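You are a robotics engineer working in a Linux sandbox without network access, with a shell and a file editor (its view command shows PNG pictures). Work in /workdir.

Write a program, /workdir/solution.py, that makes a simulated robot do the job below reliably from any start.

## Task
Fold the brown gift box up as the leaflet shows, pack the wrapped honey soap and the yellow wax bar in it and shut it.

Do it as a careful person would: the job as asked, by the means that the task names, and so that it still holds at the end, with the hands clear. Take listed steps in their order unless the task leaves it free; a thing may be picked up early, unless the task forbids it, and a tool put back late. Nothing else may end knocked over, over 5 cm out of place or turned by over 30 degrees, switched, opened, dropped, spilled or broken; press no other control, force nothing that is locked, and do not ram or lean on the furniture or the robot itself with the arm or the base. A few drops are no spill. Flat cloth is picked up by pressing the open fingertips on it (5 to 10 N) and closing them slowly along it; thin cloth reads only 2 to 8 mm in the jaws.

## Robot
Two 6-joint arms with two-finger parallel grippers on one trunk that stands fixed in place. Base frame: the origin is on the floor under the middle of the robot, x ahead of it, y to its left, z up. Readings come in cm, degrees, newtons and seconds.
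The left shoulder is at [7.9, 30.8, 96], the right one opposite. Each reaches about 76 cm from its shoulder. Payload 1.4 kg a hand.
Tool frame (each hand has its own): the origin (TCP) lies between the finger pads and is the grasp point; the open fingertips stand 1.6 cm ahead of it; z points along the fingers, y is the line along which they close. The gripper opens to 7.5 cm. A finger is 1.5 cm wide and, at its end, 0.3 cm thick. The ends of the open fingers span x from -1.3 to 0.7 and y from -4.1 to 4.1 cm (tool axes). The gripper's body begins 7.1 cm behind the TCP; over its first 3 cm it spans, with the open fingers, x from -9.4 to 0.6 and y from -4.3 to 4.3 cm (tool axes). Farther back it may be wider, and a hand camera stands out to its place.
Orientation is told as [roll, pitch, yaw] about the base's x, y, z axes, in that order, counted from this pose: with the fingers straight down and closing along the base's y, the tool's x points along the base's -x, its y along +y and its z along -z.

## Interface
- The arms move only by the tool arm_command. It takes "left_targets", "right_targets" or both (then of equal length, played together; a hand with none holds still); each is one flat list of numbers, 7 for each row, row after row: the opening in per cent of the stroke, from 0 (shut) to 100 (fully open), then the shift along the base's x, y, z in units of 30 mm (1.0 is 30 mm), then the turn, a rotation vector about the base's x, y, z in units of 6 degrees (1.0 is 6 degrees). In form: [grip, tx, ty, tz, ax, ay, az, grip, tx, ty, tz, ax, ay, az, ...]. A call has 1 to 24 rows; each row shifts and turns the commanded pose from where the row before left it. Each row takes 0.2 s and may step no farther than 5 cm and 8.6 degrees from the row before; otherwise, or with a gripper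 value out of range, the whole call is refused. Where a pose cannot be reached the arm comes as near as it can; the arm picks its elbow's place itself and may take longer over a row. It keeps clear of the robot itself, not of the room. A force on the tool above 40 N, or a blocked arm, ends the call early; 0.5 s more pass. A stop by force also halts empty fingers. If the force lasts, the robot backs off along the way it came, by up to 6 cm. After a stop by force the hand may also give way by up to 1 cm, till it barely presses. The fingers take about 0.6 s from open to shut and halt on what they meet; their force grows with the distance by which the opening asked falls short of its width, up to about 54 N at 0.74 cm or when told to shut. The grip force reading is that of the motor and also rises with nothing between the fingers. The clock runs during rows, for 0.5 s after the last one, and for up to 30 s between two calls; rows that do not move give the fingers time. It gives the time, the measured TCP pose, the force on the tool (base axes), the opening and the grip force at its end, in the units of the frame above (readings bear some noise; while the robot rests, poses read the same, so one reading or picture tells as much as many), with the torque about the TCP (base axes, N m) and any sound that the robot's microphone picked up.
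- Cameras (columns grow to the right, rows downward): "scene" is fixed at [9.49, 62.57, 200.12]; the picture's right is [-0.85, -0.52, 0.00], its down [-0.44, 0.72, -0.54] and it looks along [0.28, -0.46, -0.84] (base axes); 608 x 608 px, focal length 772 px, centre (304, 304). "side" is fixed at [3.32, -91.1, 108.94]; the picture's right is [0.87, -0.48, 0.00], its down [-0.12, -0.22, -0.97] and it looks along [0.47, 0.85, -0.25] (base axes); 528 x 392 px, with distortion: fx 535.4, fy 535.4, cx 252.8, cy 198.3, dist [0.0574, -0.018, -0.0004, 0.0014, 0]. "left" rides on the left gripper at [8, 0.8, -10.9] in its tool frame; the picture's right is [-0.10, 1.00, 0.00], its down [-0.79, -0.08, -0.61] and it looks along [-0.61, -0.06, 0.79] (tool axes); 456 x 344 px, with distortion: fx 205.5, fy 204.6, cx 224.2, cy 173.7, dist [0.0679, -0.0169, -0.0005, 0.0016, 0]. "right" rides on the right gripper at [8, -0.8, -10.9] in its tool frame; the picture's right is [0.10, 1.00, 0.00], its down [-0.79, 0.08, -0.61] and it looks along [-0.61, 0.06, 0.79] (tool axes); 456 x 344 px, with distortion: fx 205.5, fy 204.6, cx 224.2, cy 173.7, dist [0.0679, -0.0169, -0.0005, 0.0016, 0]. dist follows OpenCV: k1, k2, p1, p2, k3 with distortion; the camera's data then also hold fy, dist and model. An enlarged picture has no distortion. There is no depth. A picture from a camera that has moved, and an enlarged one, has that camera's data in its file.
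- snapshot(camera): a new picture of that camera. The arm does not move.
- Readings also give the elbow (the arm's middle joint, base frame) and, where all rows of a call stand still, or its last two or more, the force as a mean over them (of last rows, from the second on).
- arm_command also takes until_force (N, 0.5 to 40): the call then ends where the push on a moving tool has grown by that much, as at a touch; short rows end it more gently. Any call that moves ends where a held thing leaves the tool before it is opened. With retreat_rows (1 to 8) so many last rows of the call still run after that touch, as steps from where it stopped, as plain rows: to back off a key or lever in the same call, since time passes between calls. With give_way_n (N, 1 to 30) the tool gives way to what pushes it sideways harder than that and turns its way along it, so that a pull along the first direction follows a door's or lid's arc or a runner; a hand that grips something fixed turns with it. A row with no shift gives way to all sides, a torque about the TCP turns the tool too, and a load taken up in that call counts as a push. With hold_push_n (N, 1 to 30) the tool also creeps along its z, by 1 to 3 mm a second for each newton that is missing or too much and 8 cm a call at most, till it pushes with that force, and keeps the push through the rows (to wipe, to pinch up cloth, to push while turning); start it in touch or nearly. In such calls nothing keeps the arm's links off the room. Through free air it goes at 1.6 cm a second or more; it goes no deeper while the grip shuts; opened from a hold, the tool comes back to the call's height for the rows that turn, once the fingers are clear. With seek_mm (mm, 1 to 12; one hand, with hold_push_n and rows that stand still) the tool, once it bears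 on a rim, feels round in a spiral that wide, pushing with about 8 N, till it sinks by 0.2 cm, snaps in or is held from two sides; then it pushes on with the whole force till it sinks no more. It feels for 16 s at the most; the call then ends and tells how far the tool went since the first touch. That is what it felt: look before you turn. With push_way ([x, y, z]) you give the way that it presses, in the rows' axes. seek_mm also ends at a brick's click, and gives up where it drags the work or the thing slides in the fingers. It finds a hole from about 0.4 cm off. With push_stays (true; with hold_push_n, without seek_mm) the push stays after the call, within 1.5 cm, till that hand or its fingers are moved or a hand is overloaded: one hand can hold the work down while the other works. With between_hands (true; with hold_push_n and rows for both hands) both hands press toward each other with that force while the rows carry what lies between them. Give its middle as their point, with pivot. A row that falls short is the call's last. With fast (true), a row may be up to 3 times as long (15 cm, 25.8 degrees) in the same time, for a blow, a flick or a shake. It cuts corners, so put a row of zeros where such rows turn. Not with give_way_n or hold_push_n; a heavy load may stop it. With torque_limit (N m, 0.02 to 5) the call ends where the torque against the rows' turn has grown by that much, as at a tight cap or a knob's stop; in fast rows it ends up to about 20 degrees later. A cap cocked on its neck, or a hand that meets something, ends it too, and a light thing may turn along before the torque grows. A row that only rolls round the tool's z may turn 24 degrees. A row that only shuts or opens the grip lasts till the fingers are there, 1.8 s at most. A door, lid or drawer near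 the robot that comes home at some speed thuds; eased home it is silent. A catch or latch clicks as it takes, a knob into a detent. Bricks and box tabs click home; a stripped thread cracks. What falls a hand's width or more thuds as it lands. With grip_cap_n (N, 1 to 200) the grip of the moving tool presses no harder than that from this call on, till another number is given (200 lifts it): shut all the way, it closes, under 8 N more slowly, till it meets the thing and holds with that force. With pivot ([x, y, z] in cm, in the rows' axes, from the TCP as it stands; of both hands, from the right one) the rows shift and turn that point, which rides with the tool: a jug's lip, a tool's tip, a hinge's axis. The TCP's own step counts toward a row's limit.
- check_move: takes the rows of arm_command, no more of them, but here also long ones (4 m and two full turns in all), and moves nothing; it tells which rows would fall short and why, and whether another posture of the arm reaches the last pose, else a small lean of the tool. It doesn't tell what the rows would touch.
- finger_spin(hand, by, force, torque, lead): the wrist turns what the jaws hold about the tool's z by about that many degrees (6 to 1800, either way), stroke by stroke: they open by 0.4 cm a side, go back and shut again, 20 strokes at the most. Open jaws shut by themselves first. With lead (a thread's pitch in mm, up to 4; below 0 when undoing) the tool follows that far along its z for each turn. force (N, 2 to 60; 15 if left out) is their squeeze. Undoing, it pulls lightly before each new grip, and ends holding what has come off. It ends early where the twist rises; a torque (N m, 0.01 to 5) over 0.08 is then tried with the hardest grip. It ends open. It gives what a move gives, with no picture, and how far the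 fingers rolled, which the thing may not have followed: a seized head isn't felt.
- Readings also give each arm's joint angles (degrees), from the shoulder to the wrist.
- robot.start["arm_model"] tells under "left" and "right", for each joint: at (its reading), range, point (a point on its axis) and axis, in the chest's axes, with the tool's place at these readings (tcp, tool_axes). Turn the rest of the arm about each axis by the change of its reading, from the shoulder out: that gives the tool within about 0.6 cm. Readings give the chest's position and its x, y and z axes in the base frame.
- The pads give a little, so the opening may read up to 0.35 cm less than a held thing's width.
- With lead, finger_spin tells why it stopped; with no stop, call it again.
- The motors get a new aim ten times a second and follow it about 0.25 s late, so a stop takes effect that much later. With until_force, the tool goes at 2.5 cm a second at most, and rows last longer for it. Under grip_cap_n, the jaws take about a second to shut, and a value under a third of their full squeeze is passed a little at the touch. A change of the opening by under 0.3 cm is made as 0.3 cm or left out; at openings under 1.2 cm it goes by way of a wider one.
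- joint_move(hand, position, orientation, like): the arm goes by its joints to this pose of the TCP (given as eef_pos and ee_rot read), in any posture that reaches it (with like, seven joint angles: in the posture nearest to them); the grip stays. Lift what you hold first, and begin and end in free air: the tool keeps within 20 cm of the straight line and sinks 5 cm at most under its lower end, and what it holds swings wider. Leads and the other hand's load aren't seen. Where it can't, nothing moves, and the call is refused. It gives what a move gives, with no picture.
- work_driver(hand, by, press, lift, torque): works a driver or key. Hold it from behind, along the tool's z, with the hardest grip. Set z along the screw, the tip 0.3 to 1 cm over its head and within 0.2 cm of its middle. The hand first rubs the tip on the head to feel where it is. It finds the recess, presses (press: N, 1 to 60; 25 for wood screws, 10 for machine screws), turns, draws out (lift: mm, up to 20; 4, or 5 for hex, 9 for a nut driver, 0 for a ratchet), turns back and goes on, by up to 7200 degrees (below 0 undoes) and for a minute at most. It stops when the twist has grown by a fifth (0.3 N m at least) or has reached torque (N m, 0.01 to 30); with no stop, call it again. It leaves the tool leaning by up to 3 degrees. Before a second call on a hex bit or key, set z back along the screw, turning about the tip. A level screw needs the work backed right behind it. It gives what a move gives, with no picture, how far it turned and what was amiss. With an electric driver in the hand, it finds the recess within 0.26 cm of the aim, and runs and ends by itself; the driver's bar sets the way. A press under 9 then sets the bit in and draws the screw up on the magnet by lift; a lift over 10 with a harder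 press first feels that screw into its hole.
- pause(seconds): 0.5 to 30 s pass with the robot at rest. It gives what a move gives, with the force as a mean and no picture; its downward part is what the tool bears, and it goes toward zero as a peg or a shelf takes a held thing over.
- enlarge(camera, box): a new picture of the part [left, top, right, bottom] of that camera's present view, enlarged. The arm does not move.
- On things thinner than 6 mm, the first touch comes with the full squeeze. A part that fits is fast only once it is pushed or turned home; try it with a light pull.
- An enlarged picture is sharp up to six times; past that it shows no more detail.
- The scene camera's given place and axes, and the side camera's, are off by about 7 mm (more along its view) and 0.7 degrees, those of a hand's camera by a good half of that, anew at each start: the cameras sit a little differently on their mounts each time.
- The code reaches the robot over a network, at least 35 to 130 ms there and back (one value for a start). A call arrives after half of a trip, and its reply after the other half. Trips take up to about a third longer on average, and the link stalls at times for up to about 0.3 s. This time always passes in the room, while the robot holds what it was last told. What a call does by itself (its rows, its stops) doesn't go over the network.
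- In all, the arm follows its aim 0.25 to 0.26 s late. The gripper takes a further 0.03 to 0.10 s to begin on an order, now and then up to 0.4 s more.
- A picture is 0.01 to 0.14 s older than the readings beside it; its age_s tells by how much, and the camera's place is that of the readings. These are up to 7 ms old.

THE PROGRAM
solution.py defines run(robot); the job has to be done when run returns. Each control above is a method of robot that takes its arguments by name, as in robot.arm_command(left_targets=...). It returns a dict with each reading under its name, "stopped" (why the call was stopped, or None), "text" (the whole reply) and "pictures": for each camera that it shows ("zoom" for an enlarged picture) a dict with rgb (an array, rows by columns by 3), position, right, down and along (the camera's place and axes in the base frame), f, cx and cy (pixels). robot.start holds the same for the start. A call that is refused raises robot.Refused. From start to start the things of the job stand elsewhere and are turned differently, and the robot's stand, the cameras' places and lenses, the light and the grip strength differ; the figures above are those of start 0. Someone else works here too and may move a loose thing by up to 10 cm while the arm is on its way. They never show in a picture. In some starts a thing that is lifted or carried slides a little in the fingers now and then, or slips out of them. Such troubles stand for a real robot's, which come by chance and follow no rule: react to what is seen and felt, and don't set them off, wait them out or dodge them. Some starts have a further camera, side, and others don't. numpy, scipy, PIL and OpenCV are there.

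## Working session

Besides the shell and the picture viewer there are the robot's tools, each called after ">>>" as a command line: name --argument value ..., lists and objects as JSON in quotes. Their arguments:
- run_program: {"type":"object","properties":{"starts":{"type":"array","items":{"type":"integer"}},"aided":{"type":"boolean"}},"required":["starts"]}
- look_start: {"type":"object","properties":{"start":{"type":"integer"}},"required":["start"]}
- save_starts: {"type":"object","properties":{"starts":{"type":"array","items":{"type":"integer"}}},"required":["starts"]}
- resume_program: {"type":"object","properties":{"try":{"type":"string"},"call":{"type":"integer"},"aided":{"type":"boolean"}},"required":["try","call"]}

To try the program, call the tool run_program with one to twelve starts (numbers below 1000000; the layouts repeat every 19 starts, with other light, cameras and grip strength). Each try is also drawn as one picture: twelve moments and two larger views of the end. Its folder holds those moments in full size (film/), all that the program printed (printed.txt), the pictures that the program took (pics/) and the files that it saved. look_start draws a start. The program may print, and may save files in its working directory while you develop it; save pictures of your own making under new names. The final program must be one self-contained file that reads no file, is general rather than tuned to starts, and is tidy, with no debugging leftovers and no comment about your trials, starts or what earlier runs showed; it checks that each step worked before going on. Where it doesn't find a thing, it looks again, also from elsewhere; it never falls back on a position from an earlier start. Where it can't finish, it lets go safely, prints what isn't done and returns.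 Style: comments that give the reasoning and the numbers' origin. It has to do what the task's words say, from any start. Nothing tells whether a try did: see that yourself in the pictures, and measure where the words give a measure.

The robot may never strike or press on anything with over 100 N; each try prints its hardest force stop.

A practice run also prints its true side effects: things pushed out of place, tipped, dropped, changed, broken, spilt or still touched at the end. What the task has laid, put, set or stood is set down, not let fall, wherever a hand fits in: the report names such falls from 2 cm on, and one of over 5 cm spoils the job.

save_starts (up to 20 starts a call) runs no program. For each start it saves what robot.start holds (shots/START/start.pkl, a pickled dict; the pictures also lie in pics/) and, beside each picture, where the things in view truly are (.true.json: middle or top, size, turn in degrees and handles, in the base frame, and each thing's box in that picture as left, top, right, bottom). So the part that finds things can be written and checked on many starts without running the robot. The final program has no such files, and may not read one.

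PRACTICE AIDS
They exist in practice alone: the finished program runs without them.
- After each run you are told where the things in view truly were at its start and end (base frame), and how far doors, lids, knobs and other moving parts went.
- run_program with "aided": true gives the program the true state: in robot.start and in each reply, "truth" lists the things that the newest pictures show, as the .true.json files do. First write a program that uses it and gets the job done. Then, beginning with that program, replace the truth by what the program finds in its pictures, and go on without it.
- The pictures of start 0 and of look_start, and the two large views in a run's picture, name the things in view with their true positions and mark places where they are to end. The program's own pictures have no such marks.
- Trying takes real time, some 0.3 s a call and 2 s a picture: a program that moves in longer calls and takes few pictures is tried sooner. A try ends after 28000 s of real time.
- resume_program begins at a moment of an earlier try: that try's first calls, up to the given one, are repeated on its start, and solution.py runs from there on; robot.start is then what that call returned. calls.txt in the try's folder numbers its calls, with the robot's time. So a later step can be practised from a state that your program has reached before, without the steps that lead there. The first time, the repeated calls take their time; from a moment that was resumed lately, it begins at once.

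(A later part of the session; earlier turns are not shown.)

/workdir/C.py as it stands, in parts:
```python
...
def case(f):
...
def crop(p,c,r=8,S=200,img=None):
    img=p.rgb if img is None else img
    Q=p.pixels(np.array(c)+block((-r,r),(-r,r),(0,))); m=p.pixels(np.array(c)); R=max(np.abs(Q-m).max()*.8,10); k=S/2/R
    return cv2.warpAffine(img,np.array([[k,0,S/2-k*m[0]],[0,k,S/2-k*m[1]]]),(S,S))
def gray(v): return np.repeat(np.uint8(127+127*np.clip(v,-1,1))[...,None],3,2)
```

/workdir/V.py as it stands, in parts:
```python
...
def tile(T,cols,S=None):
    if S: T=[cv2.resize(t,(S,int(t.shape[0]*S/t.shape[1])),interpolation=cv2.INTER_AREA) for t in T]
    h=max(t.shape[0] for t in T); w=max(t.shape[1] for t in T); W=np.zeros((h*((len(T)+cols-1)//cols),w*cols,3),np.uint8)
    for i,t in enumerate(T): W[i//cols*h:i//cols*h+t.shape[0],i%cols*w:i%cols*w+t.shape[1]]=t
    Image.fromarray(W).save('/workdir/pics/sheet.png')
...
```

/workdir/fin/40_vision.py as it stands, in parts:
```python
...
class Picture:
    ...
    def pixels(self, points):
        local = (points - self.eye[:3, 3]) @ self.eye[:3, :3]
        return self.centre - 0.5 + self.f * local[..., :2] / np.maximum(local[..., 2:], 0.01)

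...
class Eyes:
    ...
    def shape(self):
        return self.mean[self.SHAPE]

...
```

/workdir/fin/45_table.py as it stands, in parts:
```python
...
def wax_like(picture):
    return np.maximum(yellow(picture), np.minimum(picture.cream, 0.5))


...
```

```bash
cd /workdir && wc -l fin/* && cat fin/40_vision.py
```

```text
   124 fin/10_geom.py
   129 fin/20_card.py
   326 fin/30_arm.py
   410 fin/40_vision.py
   224 fin/45_table.py
    64 fin/50_survey.py
   336 fin/55_arrange.py
   208 fin/60_walls.py
   295 fin/65_sides.py
    80 fin/70_pack.py
   182 fin/75_lid.py
   125 fin/90_run.py
  2503 total
# ======================================================================================
# Seeing. The card is found by laying its model's outline onto the edges in pictures.
# ======================================================================================

# Colour is taken as (log R/G, log R/B), which hardly changes with the light's strength.
# Against the green cloth the card reads (0.34, 0.44), the pale wall and the leaflet about
# (0.2, 0.2), the soap's wrapper (0.3, 0.6) and the wax (0.5, 1.3).
CARD_TINT = np.array([0.34, 0.44])

Outline = namedtuple("Outline", "panel point out free")


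class Picture:
    """An undistorted picture, where it was taken from, and what its pixels look like."""

    def __init__(self, camera, data, locate, errors):
        self.camera, self.f, self.centre = camera, data["f"], np.array([data["cx"], data["cy"]])
        self.locate, self.eye, self.slope = locate, locate(errors), None
        self.rgb, self.truth, self.n = data["rgb"], data.get("truth"), DEV.n  #DEV
        # A little blur and a floor of 6 grey levels keep the grain out of dark parts.
        logs = np.log(cv2.GaussianBlur(data["rgb"].astype(np.float32), (0, 0), 0.7) + 6)
        self.tint = logs[..., :1] - logs[..., 1:]
        self.light, self.glare = logs[..., 1].copy(), logs[..., 0] > np.log(248)
        # In glare the wax and the soap's wrapper both fade to cream: log G/B is 0.26 or more
        # for these, and less than 0.2 for white paper.
        self.cream = np.where(self.glare, ramp(logs[..., 1] - logs[..., 2], 0.23, 0.04), -1)
        self.clear = np.ones(self.light.shape, np.uint8)    # 0 where the robot is in the way

    def cloth_tint(self):
        """The cloth's colour. Cloth and card fill most of the table before the robot, so look
        for two common colours that differ as these two do."""
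        spots = block(np.arange(24, 60), np.arange(-40, 40), (TABLE,))
        spots = spots[(self.sample(self.clear, spots) > 0.99) & (self.sample(self.light, spots) > 4)]
        tints = np.stack([self.sample(self.tint[..., i], spots) for i in (0, 1)], axis=1)

        def near(red):
            return tints[np.abs(tints[:, 0] - red) < 0.06]

        red = max(np.arange(-0.6, 0.2, 0.02),
                  key=lambda r: len(near(r)) ** 0.5 + 0.8 * len(near(r + CARD_TINT[0])) ** 0.5)
        return np.median(np.r_[near(red), near(red + CARD_TINT[0]) - CARD_TINT], axis=0)

    def balance(self, cloth):
        """Take out the camera's colour cast; card is then > 0, anything else < 0."""
        self.tint = self.tint - cloth.astype(np.float32)
        # Where red is at the top of its range, it is truly higher. Cloth is never that bright.
        self.tint += (self.glare * np.maximum(0.3 - self.tint[..., 0], 0))[..., None]
        self.card = ramp(self.tint, (0.17, 0.3), 0.1).min(axis=2).astype(np.float32)

    def pixels(self, points):
        local = (points - self.eye[:3, 3]) @ self.eye[:3, :3]
        return self.centre - 0.5 + self.f * local[..., :2] / np.maximum(local[..., 2:], 0.01)

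    def sample(self, image, points):
        """The image's values where it shows these points; 0 outside the picture."""
        pixels = self.pixels(points)
        return map_coordinates(image, [pixels[..., 1], pixels[..., 0]], order=1, output=float)

    def hide(self, points):
        """Mark a convex part of the robot as in the way."""
        points = points[(points - self.eye[:3, 3]) @ self.eye[:3, 2] > 1]
        if len(points) > 2:
            cv2.fillConvexPoly(self.clear, cv2.convexHull(self.pixels(points).astype(np.int32)), 0)

    def outline(self, frames, whole=False):
        """The card's visible contour: free (nothing of it behind) or in front of itself."""
        eye, rotations = self.eye[:3, 3], frames[RIM_PANEL, :3, :3]
        point = np.einsum("nij,nj->ni", rotations, RIM_POINT) + frames[RIM_PANEL, :3, 3]
        outward, face = np.einsum("nij,nj->ni", rotations, RIM_OUT), rotations[:, :, 2]
        along, ray = np.cross(face, outward), point - eye
        out = unit(np.cross(ray, along))
        out *= np.sign((out * outward).sum(axis=1))[:, None]
        # Of the cut edge's two sides, the one that lies farther out makes the contour.
        point = point + face * CARD / 2 * np.sign((out * face).sum(axis=1))[:, None]
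        keep = (whole | (self.sample(self.clear, point) > 0.99)) & (norm(np.cross(unit(ray), along)) > 0.3)
        ray, past = ray[keep], (point + 0.25 * out)[keep] - eye
        hidden_by = (1 - first_hit(frames, eye, ray)) * norm(ray)
        behind = first_hit(frames, eye, past)
        # Card beyond a crease lies in much the same plane; that makes no contour.
        drop = ((np.minimum(behind, 9)[:, None] * past - ray) * face[keep]).sum(axis=1)
        free = np.isinf(behind)
        seen = (hidden_by < 0.4) & (free | (((behind - 1) * norm(ray) > 1.2) & (np.abs(drop) > 0.5)))
        keep[keep] = seen
        return Outline(RIM_PANEL[keep], point[keep], out[keep], free[seen])

    def crossings(self, outline, reach):
        """How far out of each contour point the nearest fitting edge lies (inf: none)."""
        step = max(0.05, reach / 25)
        wide = max(1, round(0.2 / step))
        count = int(reach / step) + wide + 1
        offsets = np.arange(-count, count + 1) * step
        points = outline.point[:, None] + offsets[:, None] * outline.out[:, None]
        card, light, clear = (self.sample(image, points)
                              for image in (self.card, self.light, self.clear))

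        def beside(values, by):
            return values[:, wide + by:values.shape[1] - wide - 1 + by]

        # A free edge is where card colour ends.
        inner, outer = beside(card, 0), beside(card, 1)
        ends = ((inner > 0) & (outer <= 0) & (beside(card, -wide) > 0)
                & (beside(card, wide + 1) < -0.3))
        # Card before card shows only as a step in brightness, of 15 % at least.
        jump = np.abs(beside(light, wide) - beside(light, 1 - wide))
        steps = ((jump > 0.15) & (jump >= np.roll(jump, 1, axis=1))
                 & (jump > np.roll(jump, -1, axis=1)) & (beside(card, wide + 1) > 0))
        free = outline.free[:, None]
        where = offsets[wide:-wide - 1] + step * np.where(
            free, inner / np.maximum(inner - outer, 1e-6), 0.5)
        found = np.where(free, ends, steps) & (beside(clear, -wide) * beside(clear, wide + 1) > 0.99)
        where = np.where(found, where, np.inf)
        return where[np.arange(len(where)), np.abs(where).argmin(axis=1)]

    def agreement(self, shape):
        """For each contour point: its panel, whether it is free, whether an edge is there, and
        whether it is lit. Under half the cloth's brightness, card and its shadow look alike."""
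        outline = self.outline(panel_frames(shape))
        return (outline.panel, outline.free, np.abs(self.crossings(outline, 0.35)) < 0.35,
                self.sample(self.light, outline.point) > np.log(68))

    def equations(self, shape, reach, ignored):
        """Misses between model and picture (cm), their weights, and how they change with the
        shape and with a nudge of the camera."""
        frames = panel_frames(shape)
        outline = self.outline(frames)
        miss = self.crossings(outline, reach)
        found = np.isfinite(miss) & ~ignored[outline.panel]
        point, out = outline.point[found], outline.out[found]

        def turning(centre):
            return np.radians(np.cross(point - centre, out))

        by_fold = np.stack([turning(apply(frame, panel.point)) @ (frame[:3, :3] @ panel.axis)
                            for frame, panel in zip(frames, PANELS.values())], axis=1)
        by_shape = np.c_[out[:, :2], turning(np.r_[shape[:2], 0])[:, 2],
                         by_fold * CARRIED_BY[outline.panel[found]]]
        by_camera = -np.c_[out, turning(self.eye[:3, 3])]
        return miss[found], np.where(outline.free[found], 1, 0.3), by_shape, by_camera


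def slopes(function, at):
    """How a vector changes with each of its function's arguments."""
    return np.stack([(function(at + step) - function(at)) / 0.01 for step in 0.01 * np.eye(len(at))],
                    axis=1)


def slide_outline(pictures, shape, reach, turn, step):
    """The shape, shifted and turned on a grid to where its outline best parts card from cloth."""
    shifts = block(*[np.arange(-reach, reach + 0.1, step)] * 2, (0,))
    turns = np.arange(-turn, turn + 0.1, 3 * step)
    scores, middle = np.zeros((len(turns), len(shifts))), np.r_[shape[:2], 0]
    for picture in pictures:
        outline = picture.outline(panel_frames(shape), whole=True)
        point, out = (a[outline.free][::3] for a in (outline.point, outline.out))
        for score, deg in zip(scores, turns):
            inner, outer = (picture.sample(picture.card * picture.clear, shifts[:, None]
                                           + apply(about(middle, Z, deg), point + by * out))
                            for by in (-0.7 * step, 0.7 * step))
            score += (inner - outer).sum(axis=1)
    i, j = np.unravel_index(scores.argmax(), scores.shape)
    return np.r_[shape[:2] + shifts[j, :2], shape[2] + turns[i], shape[3:]]


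class Eyes:
    """A Kalman filter over the card's shape and the errors of both arms and the scene camera.
    While the card lies flat it is the target on which all of these are measured."""

    SHAPE = slice(0, 20)
    ERRORS = {"scene": slice(20, 26), "left": slice(26, 48), "right": slice(48, 70)}
    NO_PANEL = np.zeros(len(PANELS), bool)

    def __init__(self, hands):
        self.hands, self.cloth, self.sway = hands, {}, 0
        self.calibrating, self.floor, self.pictures = True, [], []
        self.blocked = set()        # cameras that don't see the table
        self.cameras = hands.robot.start["pictures"]
        # The blank lies flat somewhere within the arms' reach.
        self.mean = np.r_[42, np.zeros(25), ARM_ERRORS, ARM_ERRORS]
        self.covariance = np.diag(np.r_[30, 30, 180, [0.05] * 17, [0.8] * 6, ARM_SPREAD, ARM_SPREAD] ** 2)

    @property
    def shape(self):
        return self.mean[self.SHAPE]

    @property
    def box(self):
        return on_table(*self.mean[:3])

    def angle(self, name):
        return self.mean[3 + INDEX[name]]

    def expect(self, box):
        self.mean[:3] = box[0, 3], box[1, 3], yaw_of(box)

    def expect_angles(self, angles):
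        for name, angle in angles.items():
            self.mean[3 + INDEX[name]] = angle

    def lock(self, angles):
        """These creases can move no more."""
        self.expect_angles(angles)
        for name in angles:
            i = 3 + INDEX[name]
            self.covariance[i] = self.covariance[:, i] = self.sway[i - 3] = 0
            self.covariance[i, i] = 0.01

    def ignore_floor(self, edge):
        """The wooden floor before the table's near edge has the card's colour."""
        self.floor = [block(edge - np.arange(0, 60, 3), np.arange(-90, 91, 3), (TABLE,))]

    def robot_parts(self, camera):
        """Convex parts that cover the robot as far as it can stand in this camera's view."""
        cube = block(*[(-4, 4)] * 3)
        parts = [block((-15, 14), (-50, 50), (84, 91))] if camera == "scene" else []
        for arm in self.hands.arms:
            tool, hand = self.hands.where(arm), hand_parts(self.hands.gap(arm))
            if arm.name == camera:
                parts += [apply(tool, part) for part in hand[:3]]
                continue
            # From the shoulder to the hand, by way of the motor that sticks out at the wrist.
            _, points, directions = arm.chain(arm.read_joints(self.hands.reading))
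            bones = np.r_[points[1:5], [points[4] + s * directions[4] for s in (-4, 4, 0)],
                          [apply(tool, (-4.4, 0, -11))]]
            parts += [apply(tool, part) for part in hand]
            parts += [np.r_[a + cube, b + cube] for a, b in zip(bones, bones[1:])]
        return parts

    def shoot(self, camera, middle=None, half=30):
        """Take a picture; the scene camera is zoomed to half cm around a middle. Enlarged
        pictures come without distortion, so the hands' cameras are 'enlarged' in full."""
        known = self.cameras[camera]
        size = np.array(known["rgb"].shape[1::-1])
        if camera == "scene":
            middle = apply(self.box, (0, 4, 4)) if middle is None else middle
            local = apply(inverse(camera_pose(known)), middle)
            centre = np.array([known["cx"], known["cy"]]) + known["f"] * local[:2] / local[2]
            radius = min(half * known["f"] / local[2], size.min() / 2)
            corner = np.clip(centre - radius, 0, size - 2 * radius)
            frame = np.r_[corner, corner + 2 * radius]

            def locate(errors):
                return nudged(camera_pose(known), errors)
        else:
            arm, frame = getattr(self.hands, camera), np.r_[0, 0, size]
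            tool = arm.locator(self.hands.reading)

            def locate(errors):
                return tool(errors) @ nudged(arm.camera, errors[12:18])

        reply = self.hands.call("enlarge", camera=camera, box=[int(n) for n in frame])
        reply["pictures"]["zoom"]["truth"] = reply.get("truth")  #DEV
        picture = Picture(camera, reply["pictures"]["zoom"], locate, self.mean[self.ERRORS[camera]])
        for part in self.robot_parts(camera) + self.floor:
            picture.hide(part)
        if camera not in self.cloth:
            self.cloth[camera] = picture.cloth_tint()
        picture.balance(self.cloth[camera])
        picture.clear *= camera not in self.blocked
        return picture

    def accept(self, mean, covariance):
        self.mean, self.covariance = mean, covariance
        for arm in self.hands.arms:
            arm.errors = mean[self.ERRORS[arm.name]]
            arm.aim = arm.aim._replace(pose=arm.model(arm.aim.joints, arm.errors))

    def relocate(self, pictures):
        """Place pictures as well as the cameras are known now."""
        for picture in pictures:
            picture.eye = picture.locate(self.mean[self.ERRORS[picture.camera]])

    def fit(self, pictures, guess, reaches, covariance, ignored=NO_PANEL):
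        """The filter's update, begun from a guess; each round looks for edges less far (cm).
        Each picture also gets six unknowns of its own for the joints' play."""
        count = len(self.mean)
        prior = np.r_[self.mean, np.zeros(6 * len(pictures))]
        play = np.concatenate([PLAY / (20 if p.camera == "scene" else 1) for p in pictures])
        known = np.diag(np.r_[np.zeros(count), play ** -2])
        known[:count, :count] = np.linalg.inv(covariance)
        state = np.r_[guess, prior[count:]]
        links = []
        for i, picture in enumerate(pictures):
            columns = self.ERRORS[picture.camera]
            link = np.zeros((columns.stop - columns.start, len(state)))
            link[:, columns], link[:6, count + 6 * i:count + 6 * i + 6] = np.eye(len(link)), np.eye(6)
            links.append(link)
            if picture.slope is None:
                picture.slope = slopes(lambda e: difference(picture.locate(e), picture.eye), link @ state)
        for reach in reaches:
            rows = []
            for picture, link in zip(pictures, links):
                picture.eye = picture.locate(link @ state)
                miss, weight, by_shape, by_camera = picture.equations(state[self.SHAPE], reach, ignored)
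                slope = by_camera @ picture.slope @ link
                slope[:, self.SHAPE] = by_shape
                rows.append((miss, weight, slope))
            miss, weight, slope = map(np.concatenate, zip(*rows))
            step = np.zeros(len(state))
            for _ in range(4):      # weigh down the edges that belong to something else
                trust = weight / (1 + ((slope @ step - miss) / (0.35 * reach)) ** 2) ** 2
                trust /= (0.1 + 0.3 * reach) ** 2
                information = known + slope.T @ (slope * trust[:, None])
                step = np.linalg.solve(information, slope.T @ (trust * miss) + known @ (prior - state))
            state = state + step
        for picture, link in zip(pictures, links):
            picture.eye = picture.locate(link @ state)
        return state[:count], np.linalg.inv(information)[:count, :count]

    @staticmethod
    def merit(pictures, shape, ignored=NO_PANEL):
        """Contour points that lie on edges count for a shape, the others against it."""
        panel, free, found, _ = map(np.concatenate, zip(*(p.agreement(shape) for p in pictures)))
        return np.sum(np.where(free, 1, 0.5) * (found - 0.45) * ~ignored[panel])

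    def scan(self, pictures, shape, folds):
        """Try each crease through its range, leaving out the panels that hang on later ones."""
        loose = [INDEX[name] for name in folds]
        for name, (low, high) in folds.items():
            index = loose.pop(0)
            later = CARRIED_BY[:, loose].any(axis=1)
            # Steps that move the farthest edge by about half a centimetre.
            angles = np.arange(low, high + 1, {"back": 1.5, "floor": 1.5, "lid": 2}.get(name, 4))
            trials = np.tile(shape, (len(angles), 1))
            trials[:, 3 + index] = angles
            shape = max(trials, key=lambda trial: self.merit(pictures, trial, later))
        return shape

    def absorb(self, pictures, moved=0.5, folds=None):
        """Update the card's shape from pictures, after it may have moved by about so many cm
        and the creases in folds may have gone to any angle within their (low, high).
        Tells whether the model fits them; if not, nothing is changed."""
        folds = folds or {}
        loose = [INDEX[name] for name in folds]
        ignored = CARRIED_BY[:, loose].any(axis=1)
        fits = []
        for search in (None, (12, 36, 1.5), (27, 180, 3))[2 * (moved > 20):]:
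            start, slack = self.mean.copy(), np.zeros(len(self.mean))
            slack[:3] = np.array([1, 1, 3]) * (search[0] if search else moved)
            slack[self.SHAPE][3:] = self.sway
            slack[self.SHAPE][3:][loose] = 40
            covariance = self.covariance + np.diag(slack ** 2)
            for name, (low, high) in folds.items():
                start[3 + INDEX[name]] = np.clip(self.angle(name), low, high)
            if search:
                self.relocate(pictures)
                start[self.SHAPE] = slide_outline(pictures, start[self.SHAPE], *search)
            reaches = (3.5, 3, 2.5, 2, 1.5, 1, 0.7)[0 if search or self.calibrating or moved > 1 else 3:]
            placed = self.fit(pictures, start, reaches, covariance, ignored)[0]
            placed[self.SHAPE] = self.scan(pictures, placed[self.SHAPE], folds)
            # Two guesses at the creases: as the scan has them, and as they were expected.
            for guess, first in [(placed, ())] + [(start, reaches)] * bool(folds):
                mean, spread = self.fit(pictures, guess, first + (1, 0.7, 0.5, 0.35, 0.3), covariance)
                shape = mean[self.SHAPE]
                _, free, found, lit = map(np.concatenate, zip(*(p.agreement(shape) for p in pictures)))
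                fits.append((self.merit(pictures, shape), found[free & (found | lit)], mean, spread,
                             [p.eye for p in pictures]))
            _, found, mean, covariance, eyes = max(fits, key=lambda fit: fit[0])
            for picture, eye in zip(pictures, eyes):
                picture.eye = eye
            dev_fit(self, pictures, mean, covariance, found, folds)  #DEV
            if len(found) < 50:     # too little of the card is in view to tell
                return False
            if found.mean() > 0.8:  # a right fit has some 90 % of the free contour on edges
                break
        if found.mean() > 0.6:
            self.accept(mean, covariance)
        return found.mean() > 0.6

    def glance(self, moved=0.5, folds=None):
        """Measure the card anew from where the hands are, if enough of it is to be seen."""
        self.pictures = [self.shoot(camera) for camera in ("left", "right", "scene")]
        return self.absorb(self.pictures, moved, folds)

    def look(self, moved=0.5, folds=None):
        if not self.glance(moved, folds):
            raise Trouble("the box is not to be seen as expected")

    def measure_fingertips(self, arm, pictures):
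        """Tie a hand's camera to its open fingertips. They are what stays dark in all of its
        pictures; their ends lie at x = 0.6, y = +-3.9, z = 1.55 in the tool frame."""
        view = pictures[0]
        light = np.percentile([p.light for p in pictures], 70, axis=0)
        columns = self.ERRORS[arm.name]

        def expected(errors):
            local = apply(inverse(nudged(arm.camera, errors[12:18])), block((0.6,), (-3.9, 3.9), (1.55,)))
            return (view.centre - 0.5 + view.f * local[:, :2] / local[:, 2:]).ravel()

        seen = []
        for x, y in expected(self.mean[columns]).reshape(2, 2).astype(int):
            window = light[y - 14:y + 22, x - 14:x + 15]
            dark = window < np.log(np.exp([np.percentile(window, 5), np.median(window[:5])]).mean())
            top = np.argmax(dark.sum(axis=1) >= 2)
            seen += [x - 14 + np.nonzero(dark[top:top + 4])[1].mean(), y - 14 + top - 0.5]
        slope = np.zeros((4, len(self.mean)))
        slope[:, columns] = slopes(expected, self.mean[columns])
        miss = seen - expected(self.mean[columns])
        spread = np.linalg.inv(slope @ self.covariance @ slope.T + 0.7 ** 2 * np.eye(4))   # 0.7 px of error
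        log("tips", arm.name, miss, miss @ spread @ miss)  #DEV
        if miss @ spread @ miss < 25:
            gain = self.covariance @ slope.T @ spread
            self.accept(self.mean + gain @ miss, self.covariance - gain @ slope @ self.covariance)

    def begin_folding(self):
        """A folded box is a worse target than the flat blank: keep the errors as they are now,
        and let creases sway by a few degrees from one look to the next."""
        self.covariance = np.diag(np.r_[np.ones(20), np.full(50, 1e-6)])
        self.calibrating, self.sway = False, np.r_[0.3, np.full(len(PANELS) - 1, 4.0)]
```

```bash
cd /workdir && cat fin/45_table.py; cat C.py; cat d5.py
```

```text
# ======================================================================================
# The table and the two bars.
# ======================================================================================

GRID_X, GRID_Y = np.arange(6, 90), np.arange(-66, 67)
GRID = block(GRID_X, GRID_Y, (TABLE,)).reshape(len(GRID_X), len(GRID_Y), 3)


def disc(radius):
    span = np.arange(-8, 9)
    return (np.hypot(span[:, None], span) <= radius).astype(np.float32)


def cloth_like(picture):
    """Sunlight makes the cloth a little warmer; the lawn beside the table is greener."""
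    return ramp((0.11, 0.2), np.abs(picture.tint - (0.03, 0.04)), 0.02).min(axis=2)


def yellow(picture):
    """Against the cloth, log G/B is 0.1 for card, 0.2 for the soap, 0.5 to 1 for the wax.
    In the box's shade, lit by the card around it, card reads up to 0.5 and the wax near 1."""
    shade = np.clip(4.9 - picture.light, 0, 1.6)
    return ramp(picture.tint[..., 1] - picture.tint[..., 0], 0.33 + 0.22 * shade, 0.08)


def wax_like(picture):
    return np.maximum(yellow(picture), np.minimum(picture.cream, 0.5))


def soap_like(picture):
    """Anything redder than sunlit cloth, but for the wax; the card looks like this too."""
    return np.minimum(ramp(picture.tint[..., 0], 0.135, 0.05), -yellow(picture))


def band_like(picture):
    """The soap's white paper band: redder than cloth, less yellow than card, not dark."""
    return np.minimum.reduce([soap_like(picture), ramp(picture.light, 4.3, 0.2), -picture.cream,
                              ramp(picture.tint[..., 0] - picture.tint[..., 1], -0.05, 0.04)])


def from_above(pictures, colour, height=0, frames=None):
    """What the pictures show at each cell of the grid, steep views counting most. Left out is
    what the robot hides and, if its frames are given, what lies in line with the card."""
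    points, total, weights = (GRID + height * Z).reshape(-1, 3), 0, 1e-4
    for picture in pictures:
        eye = picture.eye[:3, 3]
        seen = picture.sample(picture.clear, points) > 0.99
        if frames is not None:
            seen[seen] = np.isinf(first_hit(frames, eye, points[seen] - eye))
        weight = seen * unit(points - eye)[:, 2] ** 4
        total, weights = total + weight * picture.sample(colour(picture), points), weights + weight
    return (total / weights).reshape(GRID.shape[:2]).astype(np.float32)


def large_patches(cells):
    """The connected parts of a map that are wider and larger than a bar and its shadow."""
    solid = cv2.morphologyEx(cells.astype(np.uint8), cv2.MORPH_OPEN, np.ones((7, 7)))
    count, labels = cv2.connectedComponents(solid)
    return np.isin(labels, [i for i in range(1, count) if np.sum(labels == i) > 200])


def grown(cells, radius):
    return cv2.dilate(cells.astype(np.uint8), disc(radius).astype(np.uint8)) > 0


def commonest(numbers):
    """The whole number that has most of these next to it."""
    return np.convolve(np.bincount(numbers, minlength=3), (1, 2, 1), "same").argmax()


class Table:
    """How far each spot lies inside the table's edge, and how far from the leaflet."""

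    def __init__(self, pictures, shape):
        cloth = from_above(pictures, cloth_like)
        # The robot's dark stand, which reaches to x = 14, can pass for cloth.
        green = large_patches((cloth > 0.5) & (GRID[..., 0] > 14))
        # The table stands square to the robot; each edge is where most rows of cloth end.
        near, right, left = (commonest(rows[rows.any(axis=1)].argmax(axis=1))
                             for rows in (green.T, green, green[:, ::-1]))
        self.near_edge, top = GRID_X[near], np.zeros_like(green)
        top[near:, right:len(GRID_Y) - left] = True
        card = on_blank(apply(inverse(on_table(*shape[:3])), GRID))
        # What stands on the table hides the cloth under it from all sides. It must stay as it
        # is, and the robot's own stand is in the way as well.
        covered = top & (cloth < -0.6) & ~grown(card, 1)
        fixed = (grown(large_patches(covered), 2) & covered) | (norm(GRID[..., :2]) < 9)
        self.edge, self.free = (distance_transform_edt(cells) - distance_transform_edt(~cells)
                                for cells in (top, ~fixed))

    @staticmethod
    def read(chart, points):
        cells = (points - GRID[0, 0]).reshape(-1, 3).T[:2]
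        return map_coordinates(chart, cells, order=1, mode="nearest").reshape(points.shape[:-1])

    def inside(self, points):
        return self.read(self.edge, points)

    def room(self, points):
        return self.read(self.free, points)


class Bar:
    """A cuboid with its length along the x of its pose. Its looks are parts of it: a length
    and that part's colour."""

    # Lines of sight are laid through these points around it, one to each 0.2 square cm.
    PATCH = block(*[np.arange(-8, 8.1, 0.45)] * 2, (0,)) @ rot(Z, 20)
    PATCH = PATCH[norm(PATCH) < 8]

    def __init__(self, name, size, looks, table):
        self.name, self.size, self.looks, self.table = name, np.array(size), looks, table
        self.pose = None

    def lying(self, x, y, yaw, on=0):
        return shifted(on_table(x, y, yaw), (on + self.size[2] / 2) * Z)

    def distance(self, points):
        """Of points from the bar's footprint."""
        return norm(np.maximum(np.abs(apply(inverse(self.pose), points)) - self.size / 2, 0)[..., :2])

    def sights(self, pictures, frames, spot, colour):
        """Lines of sight around a spot: their origins and directions, how far they run till
        they meet the card, how like the colour they look, and how much they count."""
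        rows = []
        for picture in pictures:
            eye, points = picture.eye[:3, 3], spot + self.PATCH
            rays = unit(points - eye)
            depth = first_hit(frames, eye, rays)
            keep = picture.sample(picture.clear, points) > 0.99
            # The soap doesn't stand out from the leaflet, and only its band does from the card.
            if colour is not wax_like:
                keep &= self.table.room(eye + rays * (TABLE - eye[2]) / rays[:, 2:]) > 0
            if colour is soap_like:
                keep &= np.isinf(depth)
            # Flat views count less, as do those with fewer than 6 pixels to a cm.
            weight = rays[:, 2] ** 2 * min(picture.f / norm(spot - eye) / 6, 1)
            rows.append(np.c_[np.tile(eye, (len(rays), 1)), rays, depth,
                              picture.sample(colour(picture), points), weight][keep])
        return np.concatenate(rows).astype(np.float32)

    def cover(self, places, sights, length, grow=0):
        """[place, sight]: does the line meet that length of the bar before it meets the card?
        The sides count half, for they may lie in deep shade."""
        half, faces = self.size / 2 + grow, []
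        for i in range(3):
            axis = places[:, :3, i].astype(np.float32)
            slope = axis @ sights[:, 3:6].T + 1e-9
            middle = ((axis * places[:, :3, 3]).sum(axis=1, keepdims=True) - axis @ sights[:, :3].T) / slope
            span = half[i] / np.abs(slope)
            faces.append((middle - span, middle + span, middle, slope))
        enter, leave, middle, slope = zip(*faces)
        met = np.max(enter, axis=0)
        inside = np.minimum(np.minimum(np.min(leave, axis=0), sights[:, 6]) - met,
                            length / 2 + grow - np.abs((met - middle[0]) * slope[0]) + 9 * (length == self.size[0]))
        return np.clip(inside / 0.5 + 0.5, 0, 1) * np.where(met == enter[2], 1, 0.5)

    def fit(self, pictures, frames, guess, known):
        """The pose near a guess in which the bar's outline takes in most of its colours, and how
        well it parts them from the rest (0 to 1). A known pose is kept unless they speak against it."""
        views = [(length, self.sights(pictures, frames, guess[:3, 3], colour)) for length, colour in self.looks]
        offset, turns = ZERO, (0,) if known else (0, 45, 90, 135)
        for step, sparse in ((1, 5), (0.6, 3), (0.25, 1), (0.1, 1)):
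            # A turn of 12 degrees moves the bar's end by about 1 cm.
            grid = block(*[step * np.arange(-2, 3)] * 3) * (1, 1, 12)
            offsets = offset + np.concatenate([grid + deg * Z for deg in turns])
            trials = np.array([guess @ pose(rot(Z, deg), (x, y, 0)) for x, y, deg in offsets])
            scores = sum(self.cover(trials, sights[::sparse], length) @ sights[::sparse, 7:].prod(axis=1)
                         for length, sights in views)
            best = np.argmax(sparse * scores - known * offsets ** 2 @ (1, 4, 0.05))
            place, offset, turns = trials[best], offsets[best], (0,)
        qualities = []
        for length, sights in views:
            core, skin, around = (self.cover(place[None], sights, length, grow)[0] for grow in (-0.2, 0.3, 1))
            core, rim = core * sights[:, 8], (around > 0.4) * (skin == 0) * sights[:, 8]
            # A look counts if a fair part of it is seen, and of what lies around it.
            if min(core.sum(), rim.sum()) > 0.3 * length * self.size[1]:
                qualities.append((core / core.sum() - rim / rim.sum()) @ (sights[:, 7] > 0))
            elif length == self.looks[-1][0]:
                return place, 0
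        return place, min(qualities)

    def guesses(self, pictures, frames, within):
        """Where the bar was; then spots where its colours stand out from their surroundings."""
        if self.pose is not None:
            yield self.pose
        mark, ring = 0, disc(7.5) - disc(6)
        for _, colour in self.looks:
            chart = from_above(pictures, colour, self.size[2] / 2, frames if colour is soap_like else None)
            mark = (mark + cv2.filter2D(chart, -1, disc(1.5) / disc(1.5).sum())
                    - 2 * cv2.filter2D(np.maximum(chart, 0), -1, ring / ring.sum()))
        mark[(self.table.edge < 4) | (self.table.free < 2) | (GRID[..., 0] > 80)] = -9
        if self.pose is not None:
            mark[norm(GRID - self.pose[:3, 3]) > within] = -9
        for _ in range(5):
            spot = GRID[np.unravel_index(mark.argmax(), mark.shape)]
            mark[norm(GRID - spot) < 4] = -9
            yield self.lying(*spot[:2], 0, CARD * np.isfinite(first_hit(frames[:1], spot + Z, -Z[None]))[0])

    def find(self, pictures, shape, within=200):
        """Look for the bar lying within so many cm of where it was; tell whether it is there."""
        dev_find(self, pictures, shape, within)  #DEV
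        frames, best, needed = panel_frames(shape), None, 0.6
        for guess in self.guesses(pictures, frames, within):
            # The three pictures that show the spot best: unhidden, and large.
            spot, known = guess[:3, 3], guess is self.pose
            shown = {p: p.sample(p.clear, spot + block((-3, 0, 3), (-3, 0, 3), (0,))).mean() for p in pictures}
            near = sorted((p for p in pictures if shown[p] > 0.3),
                          key=lambda p: (shown[p] < 0.7, norm(p.eye[:3, 3] - spot) / p.f))[:3]
            if near and needed < 0.8:
                fitted, quality = self.fit(near, frames, guess, known)
                dev_bar(self, near, fitted, quality)  #DEV
                if quality + 0.1 * known > needed:
                    best, needed = fitted, quality + 0.1 * known
        if best is not None:
            self.pose = best
        return best is not None


def both_bars(table):
    return [Bar("soap", (7.8, 5.1, 2.1), ((7.8, soap_like), (3.7, band_like)), table),
            Bar("wax bar", (8.6, 3.6, 1.7), ((8.6, wax_like),), table)]


from V import *
import V
V.log=lambda *a:None; V.keep=lambda *a:None
def case(f):
    d=pickle.load(open(f,'rb')); run=os.path.dirname(f); ps=[]
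    calls=[int(l.split()[0]) for l in open(run+'/calls.txt') if 'enlarge' in l]; files=sorted(glob.glob(run+'/pics/*_zoom.png'),key=lambda f:int(os.path.basename(f).split('_')[0]))
    at=dict(zip(calls[::-1],files[::-1]))
    for q in d['pics']:
        rgb=np.array(Image.open(at[q['n']]).convert('RGB'))
        p=Picture(q['camera'],dict(rgb=rgb,f=q['f'],cx=q['cx'],cy=q['cy']),lambda e,q=q:q['eye'],None); p.clear=cv2.imdecode(q['clear'],0); p.balance(q['cloth']); p.n=q['n']; ps.append(p)
    T=Table.__new__(Table); vars(T).update(d['table'])
    bar=[b for b in both_bars(T) if b.name==d['name']][0]; bar.pose=d['pose']
    return d,ps,bar
def crop(p,c,r=8,S=200,img=None):
    img=p.rgb if img is None else img
    Q=p.pixels(np.array(c)+block((-r,r),(-r,r),(0,))); m=p.pixels(np.array(c)); R=max(np.abs(Q-m).max()*.8,10); k=S/2/R
    return cv2.warpAffine(img,np.array([[k,0,S/2-k*m[0]],[0,k,S/2-k*m[1]]]),(S,S))
def gray(v): return np.repeat(np.uint8(127+127*np.clip(v,-1,1))[...,None],3,2)
# candidates of all saved finds with their features
from C import *
import re,sys
from multiprocessing import Pool
def files():
    fs=sorted(glob.glob('runs/08[5-9]_*/find*.pkl')+glob.glob('runs/09*/find*.pkl')+glob.glob('runs/1*/find*.pkl'))
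    return [f for f in fs if os.path.exists(os.path.dirname(f)+'/calls.txt') and not (('085_start100' in f and int(f[-7:-4])>=135) or '092_start314' in f or ('089_start302' in f and int(f[-7:-4])>84))]
def one(f):
    d,ps,bar=case(f)
    if d['t'] is None: return None
    errs=re.findall(r'box .*?\(err (\S+) (\S+)',open(os.path.dirname(f)+'/log.txt').read()); off=np.median(np.array(errs[-30:],float),axis=0)
    C=[]
    def note(b,p,M,q): C.append((q,''.join(x.camera[0] for x in p),M[:2,3]-d['t'][:2]-off,wrap(yaw_of(M)-d['t'][3],180)))
    V.dev_bar=note; V.dev_find=lambda *a:None
    ok=bar.find(ps,d['shape'],d['within'])
    e=(bar.pose[:2,3]-d['t'][:2]-off,wrap(yaw_of(bar.pose)-d['t'][3],180)) if ok else None
    return f,bar.name[:4],len(ps),e,C,d['t'][2]>75.08-(bar.name!='soap')*.1
if __name__=='__main__':
    t0=time.time(); R=[r for r in Pool(os.cpu_count()).map(one,files(),4) if r]
    right=[];wrong=[];E={}
    for f,n,k,e,C,inside in R:
        for q,c,dp,da in C: (right if norm(dp)<1.8 and abs(da)<15 else wrong if norm(dp)>2.5 or abs(da)>25 else []).append((q,f[5:],n,c))
        if e is None: print(f[5:],n,k,'MISS',' '.join('%.2f%s%s'%(q,c,'*' if norm(dp)<1.8 and abs(da)<15 else '') for q,c,dp,da in C),'in'*bool(inside))
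        else:
            E.setdefault((n,bool(inside)),[]).append((norm(e[0]),abs(e[1])))
            if norm(e[0])>1.1 or abs(e[1])>6: print(f[5:],n,k,'OFF',e[0],'%.0f'%e[1],'q%.2f %s'%max(C,key=lambda c:c[0])[:2],'in'*bool(inside))
    print('right low',[('%.2f'%r[0],r[1][:-4],r[2],r[3]) for r in sorted(right)[:10]]); print('wrong high',[('%.2f'%r[0],r[1][:-4],r[2],r[3]) for r in sorted(wrong)[::-1][:10]])
    print('right q',np.percentile([r[0] for r in right],[2,10,50]))
    for k,v in E.items(): print(k,len(v),np.percentile(v,[50,90],axis=0).T.ravel())
    print(len(R),time.time()-t0)
```

```bash
cd /workdir && cp -r fin old/fin_124 2>/dev/null; python3 - <<'EOF'
import glob,numpy as np,os,re,random
from PIL import Image
fs=glob.glob('runs/12[34]_*/pics/*_zoom.png')
random.seed(1); random.shuffle(fs)
import cv2
rows=[]
for f in fs[:400]:
    rgb=np.array(Image.open(f).convert('RGB')).astype(np.float32)
    b=cv2.GaussianBlur(rgb,(0,0),0.7)
    t=np.percentile(b[::2,::2],99.9,axis=(0,1))
    rows.append((f,t))
for f,t in sorted(rows,key=lambda r:r[0])[::8]: print(f[5:],t.round())
EOF
```

```text
123_start358/pics/013_zoom.png [255. 254. 238.]
123_start358/pics/135_zoom.png [141. 154. 181.]
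123_start358/pics/383_zoom.png [255. 255. 255.]
123_start358/pics/654_zoom.png [242. 226. 208.]
123_start361/pics/006_zoom.png [252. 254. 239.]
123_start361/pics/118_zoom.png [250. 241. 230.]
123_start361/pics/257_zoom.png [219. 214. 205.]
123_start361/pics/704_zoom.png [255. 249. 241.]
123_start364/pics/296_zoom.png [196. 182. 160.]
123_start364/pics/559_zoom.png [224. 225. 228.]
123_start365/pics/017_zoom.png [230. 231. 231.]
123_start365/pics/160_zoom.png [236. 229. 219.]
123_start366/pics/022_zoom.png [233. 233. 235.]
123_start366/pics/422_zoom.png [255. 233. 197.]
123_start366/pics/627_zoom.png [255. 249. 227.]
123_start367/pics/022_zoom.png [234. 219. 232.]
123_start367/pics/211_zoom.png [239. 237. 227.]
123_start368/pics/186_zoom.png [253. 242. 230.]
123_start368/pics/508_zoom.png [255. 252. 235.]
123_start369/pics/022_zoom.png [255. 255. 254.]
123_start370/pics/013_zoom.png [255. 255. 255.]
123_start370/pics/235_zoom.png [240. 242. 251.]
123_start370/pics/446_zoom.png [237. 226. 207.]
123_start371/pics/036_zoom.png [255. 245. 236.]
123_start371/pics/495_zoom.png [227. 214. 205.]
124_start351/pics/029_zoom.png [255. 247. 230.]
124_start351/pics/340_zoom.png [252. 255. 229.]
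124_start351/pics/615_zoom.png [255. 255. 255.]
124_start353/pics/046_zoom.png [255. 243. 222.]
124_start353/pics/232_zoom.png [188. 205. 226.]
124_start353/pics/438_zoom.png [255. 255. 255.]
124_start367/pics/046_zoom.png [245. 243. 233.]
124_start367/pics/482_zoom.png [236. 225. 227.]
124_start369/pics/032_zoom.png [255. 255. 255.]
124_start369/pics/219_zoom.png [250. 244. 239.]
124_start369/pics/525_zoom.png [255. 255. 253.]
124_start372/pics/254_zoom.png [242. 245. 248.]
124_start372/pics/478_zoom.png [216. 212. 204.]
124_start373/pics/027_zoom.png [244. 246. 238.]
124_start373/pics/163_zoom.png [241. 239. 231.]
124_start373/pics/428_zoom.png [229. 227. 218.]
124_start373/pics/651_zoom.png [255. 255. 255.]
124_start374/pics/156_zoom.png [246. 255. 201.]
124_start374/pics/438_zoom.png [255. 252. 252.]
124_start375/pics/263_zoom.png [228. 236. 239.]
124_start376/pics/051_zoom.png [232. 226. 215.]
124_start376/pics/384_zoom.png [205. 200. 179.]
124_start376/pics/582_zoom.png [251. 252. 255.]
124_start377/pics/133_zoom.png [254. 252. 245.]
124_start377/pics/405_zoom.png [255. 255. 252.]
```

```bash
cd /workdir && cat V.py | head -40; grep -n "124_start37[37]\|114_start350" d5_before.txt; tail -12 d5_before.txt
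```

```text
import glob,pickle,json,time,os
from PIL import Image
for f in sorted(glob.glob('/workdir/fin/*.py'))+['/workdir/dev.py']: exec(compile(open(f).read(),f,'exec'))
np.set_printoptions(precision=2,suppress=True,linewidth=170)
def rundir(run='last'): return sorted(glob.glob('/workdir/runs/*'))[-1] if run=='last' else sorted(glob.glob('/workdir/runs/%s*'%run))[-1]
def tile(T,cols,S=None):
    if S: T=[cv2.resize(t,(S,int(t.shape[0]*S/t.shape[1])),interpolation=cv2.INTER_AREA) for t in T]
    h=max(t.shape[0] for t in T); w=max(t.shape[1] for t in T); W=np.zeros((h*((len(T)+cols-1)//cols),w*cols,3),np.uint8)
    for i,t in enumerate(T): W[i//cols*h:i//cols*h+t.shape[0],i%cols*w:i%cols*w+t.shape[1]]=t
    Image.fromarray(W).save('/workdir/pics/sheet.png')
def shot(s): return pickle.load(open('/workdir/shots/%d/start.pkl'%s,'rb'))
def shot_truth(s):
    tr={}
    for f in glob.glob(f'/workdir/shots/{s}/pics/*.true.json'):
        for t in json.load(open(f))['things']: tr[t['name']]=t
    return tr
def load_pics(path):
    out=[]
    for d in pickle.load(open(path,'rb')):
        p=Picture(d['camera'],d,lambda e:d['eye'],None); p.clear=np.unpackbits(d['clear'])[:p.light.size].reshape(p.light.shape); p.balance(d['cloth']); out.append(p)
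    return out
def view(fs,cols=3,S=None):
    tile([np.array(Image.open(f).convert('RGB')) for f in fs],cols,S)
97:124_start373/find095.pkl wax  1 MISS 0.43r* 0.39r 
98:124_start373/find098.pkl wax  1 OFF [ 6.05 -1.55] -12 q0.86 s 
99:124_start373/find101.pkl wax  1 MISS 0.36r 0.49r* 
100:124_start373/find104.pkl wax  1 OFF [ 4.4  -3.15] -68 q0.81 s 
101:124_start373/find106.pkl wax  1 OFF [0.35 2.55] -47 q0.80 r 
102:124_start373/find109.pkl wax  1 MISS 0.43r 0.51r* 
103:124_start373/find112.pkl wax  1 OFF [ 2.6  -3.05] 56 q0.78 s 
104:124_start373/find118.pkl wax  1 MISS 0.23r 0.29r 
105:124_start373/find121.pkl wax  1 OFF [ 2.3  -3.15] 60 q0.80 s 
106:124_start377/find104.pkl wax  1 MISS 0.00r 0.00r 
107:124_start377/find107.pkl wax  1 MISS  
108:124_start377/find108.pkl wax  2 MISS 0.00r 
109:124_start377/find110.pkl wax  3 MISS 0.00rr 0.00s 
110:124_start377/find113.pkl wax  4 MISS -0.01rrr 0.00r 
111:124_start377/find117.pkl wax  8 MISS 0.01rlr 0.00l 
112:124_start377/find120.pkl wax  9 MISS 0.01rlr 0.00lr 0.00l 
113:124_start377/find124.pkl wax  10 OFF [-0.7  1.2] 46 q0.87 lr 
114:124_start377/find131.pkl wax  1 OFF [-1.05 -0.89] 37 q0.54 r 
115:124_start377/find137.pkl wax  1 OFF [-0.31 -0.54] 23 q0.75 r 
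116:124_start377/find139.pkl wax  1 OFF [ 0.01 -0.4 ] 11 q0.94 r 
118:wrong high [('1.00', '103_start344/find036', 'wax ', 'r'), ('1.00', '096_start326/find095', 'wax ', 'r'), ('0.99', '103_start344/find034', 'wax ', 'r'), ('0.99', '103_start344/find028', 'wax ', 'srr'), ('0.99', '103_start344/find032', 'soap', 'l'), ('0.99', '103_start344/find030', 'soap', 'l'), ('0.95', '103_start344/find026', 'soap', 'sls'), ('0.94', '092_start302/find189', 'soap', 's'), ('0.93', '119_start358/find111', 'soap', 'r'), ('0.87', '124_start377/find124', 'wax ', 'lr')]
124_start377/find124.pkl wax  10 OFF [-0.7  1.2] 46 q0.87 lr 
124_start377/find131.pkl wax  1 OFF [-1.05 -0.89] 37 q0.54 r 
124_start377/find137.pkl wax  1 OFF [-0.31 -0.54] 23 q0.75 r 
124_start377/find139.pkl wax  1 OFF [ 0.01 -0.4 ] 11 q0.94 r 
right low [('0.00', '092_start302/find038', 'wax ', 'l'), ('0.00', '092_start302/find038', 'wax ', 'l'), ('0.00', '092_start302/find170', 'soap', 'l'), ('0.00', '092_start302/find192', 'wax ', 'slr'), ('0.00', '092_start302/find192', 'wax ', 'srl'), ('0.11', '095_start322/find337', 'wax ', 'r'), ('0.15', '095_start322/find213', 'wax ', 'r'), ('0.17', '095_start322/find317', 'wax ', 'r'), ('0.18', '095_start322/find062', 'wax ', 'r'), ('0.18', '095_start322/find055', 'wax ', 'r')]
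wrong high [('1.00', '103_start344/find036', 'wax ', 'r'), ('1.00', '096_start326/find095', 'wax ', 'r'), ('0.99', '103_start344/find034', 'wax ', 'r'), ('0.99', '103_start344/find028', 'wax ', 'srr'), ('0.99', '103_start344/find032', 'soap', 'l'), ('0.99', '103_start344/find030', 'soap', 'l'), ('0.95', '103_start344/find026', 'soap', 'sls'), ('0.94', '092_start302/find189', 'soap', 's'), ('0.93', '119_start358/find111', 'soap', 'r'), ('0.87', '124_start377/find124', 'wax ', 'lr')]
right q [0.27 0.88 0.99]
('soap', False) 400 [0.36 0.72 0.8  1.6 ]
('wax ', False) 452 [0.42 0.67 1.   2.2 ]
('soap', True) 188 [0.14 0.28 0.76 1.93]
('wax ', True) 100 [0.17 0.3  0.59 1.8 ]
1205 187.52758026123047
```

```bash
cd /workdir && cat > g1.py <<'EOF'
from C import *
T=[]
for n in (95,98,101,104,106,109,112,118,121):
    d,ps,bar=case('runs/124_start373/find%03d.pkl'%n)
    p=ps[0]; c=d['t'][:3]
    b=cv2.GaussianBlur(p.rgb.astype(np.float32),(0,0),0.7)
    m=p.pixels(np.array(c)).astype(int)
    print(n,p.camera,np.percentile(b,99.9,axis=(0,1)).round(),np.percentile(b,99,axis=(0,1)).round(),b[np.clip(m[1],0,b.shape[0]-1),np.clip(m[0],0,b.shape[1]-1)].round(),d['pics'][0]['cloth'])
    T+=[crop(p,c),crop(p,c,img=gray(wax_like(p)))]
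tile(T,6)
EOF
python3 g1.py
```

```text
95 right [232. 231. 231.] [231. 230. 230.] [231. 213. 132.] [-0.14  0.05]
98 scene [244. 250. 252.] [241. 242. 228.] [242. 249. 197.] [-0.16  0.01]
101 right [239. 238. 238.] [238. 237. 237.] [243. 229. 174.] [-0.14  0.05]
104 scene [244. 250. 252.] [241. 243. 228.] [242. 249. 196.] [-0.16  0.01]
106 right [250. 247. 247.] [247. 246. 244.] [247. 246. 196.] [-0.14  0.05]
109 right [255. 255. 255.] [255. 255. 255.] [254. 254. 241.] [-0.14  0.05]
112 scene [244. 250. 252.] [241. 243. 228.] [242. 249. 195.] [-0.16  0.01]
118 right [215. 214. 205.] [214. 210. 187.] [213. 204. 143.] [-0.14  0.05]
121 scene [244. 250. 252.] [241. 243. 229.] [242. 249. 196.] [-0.16  0.01]
```

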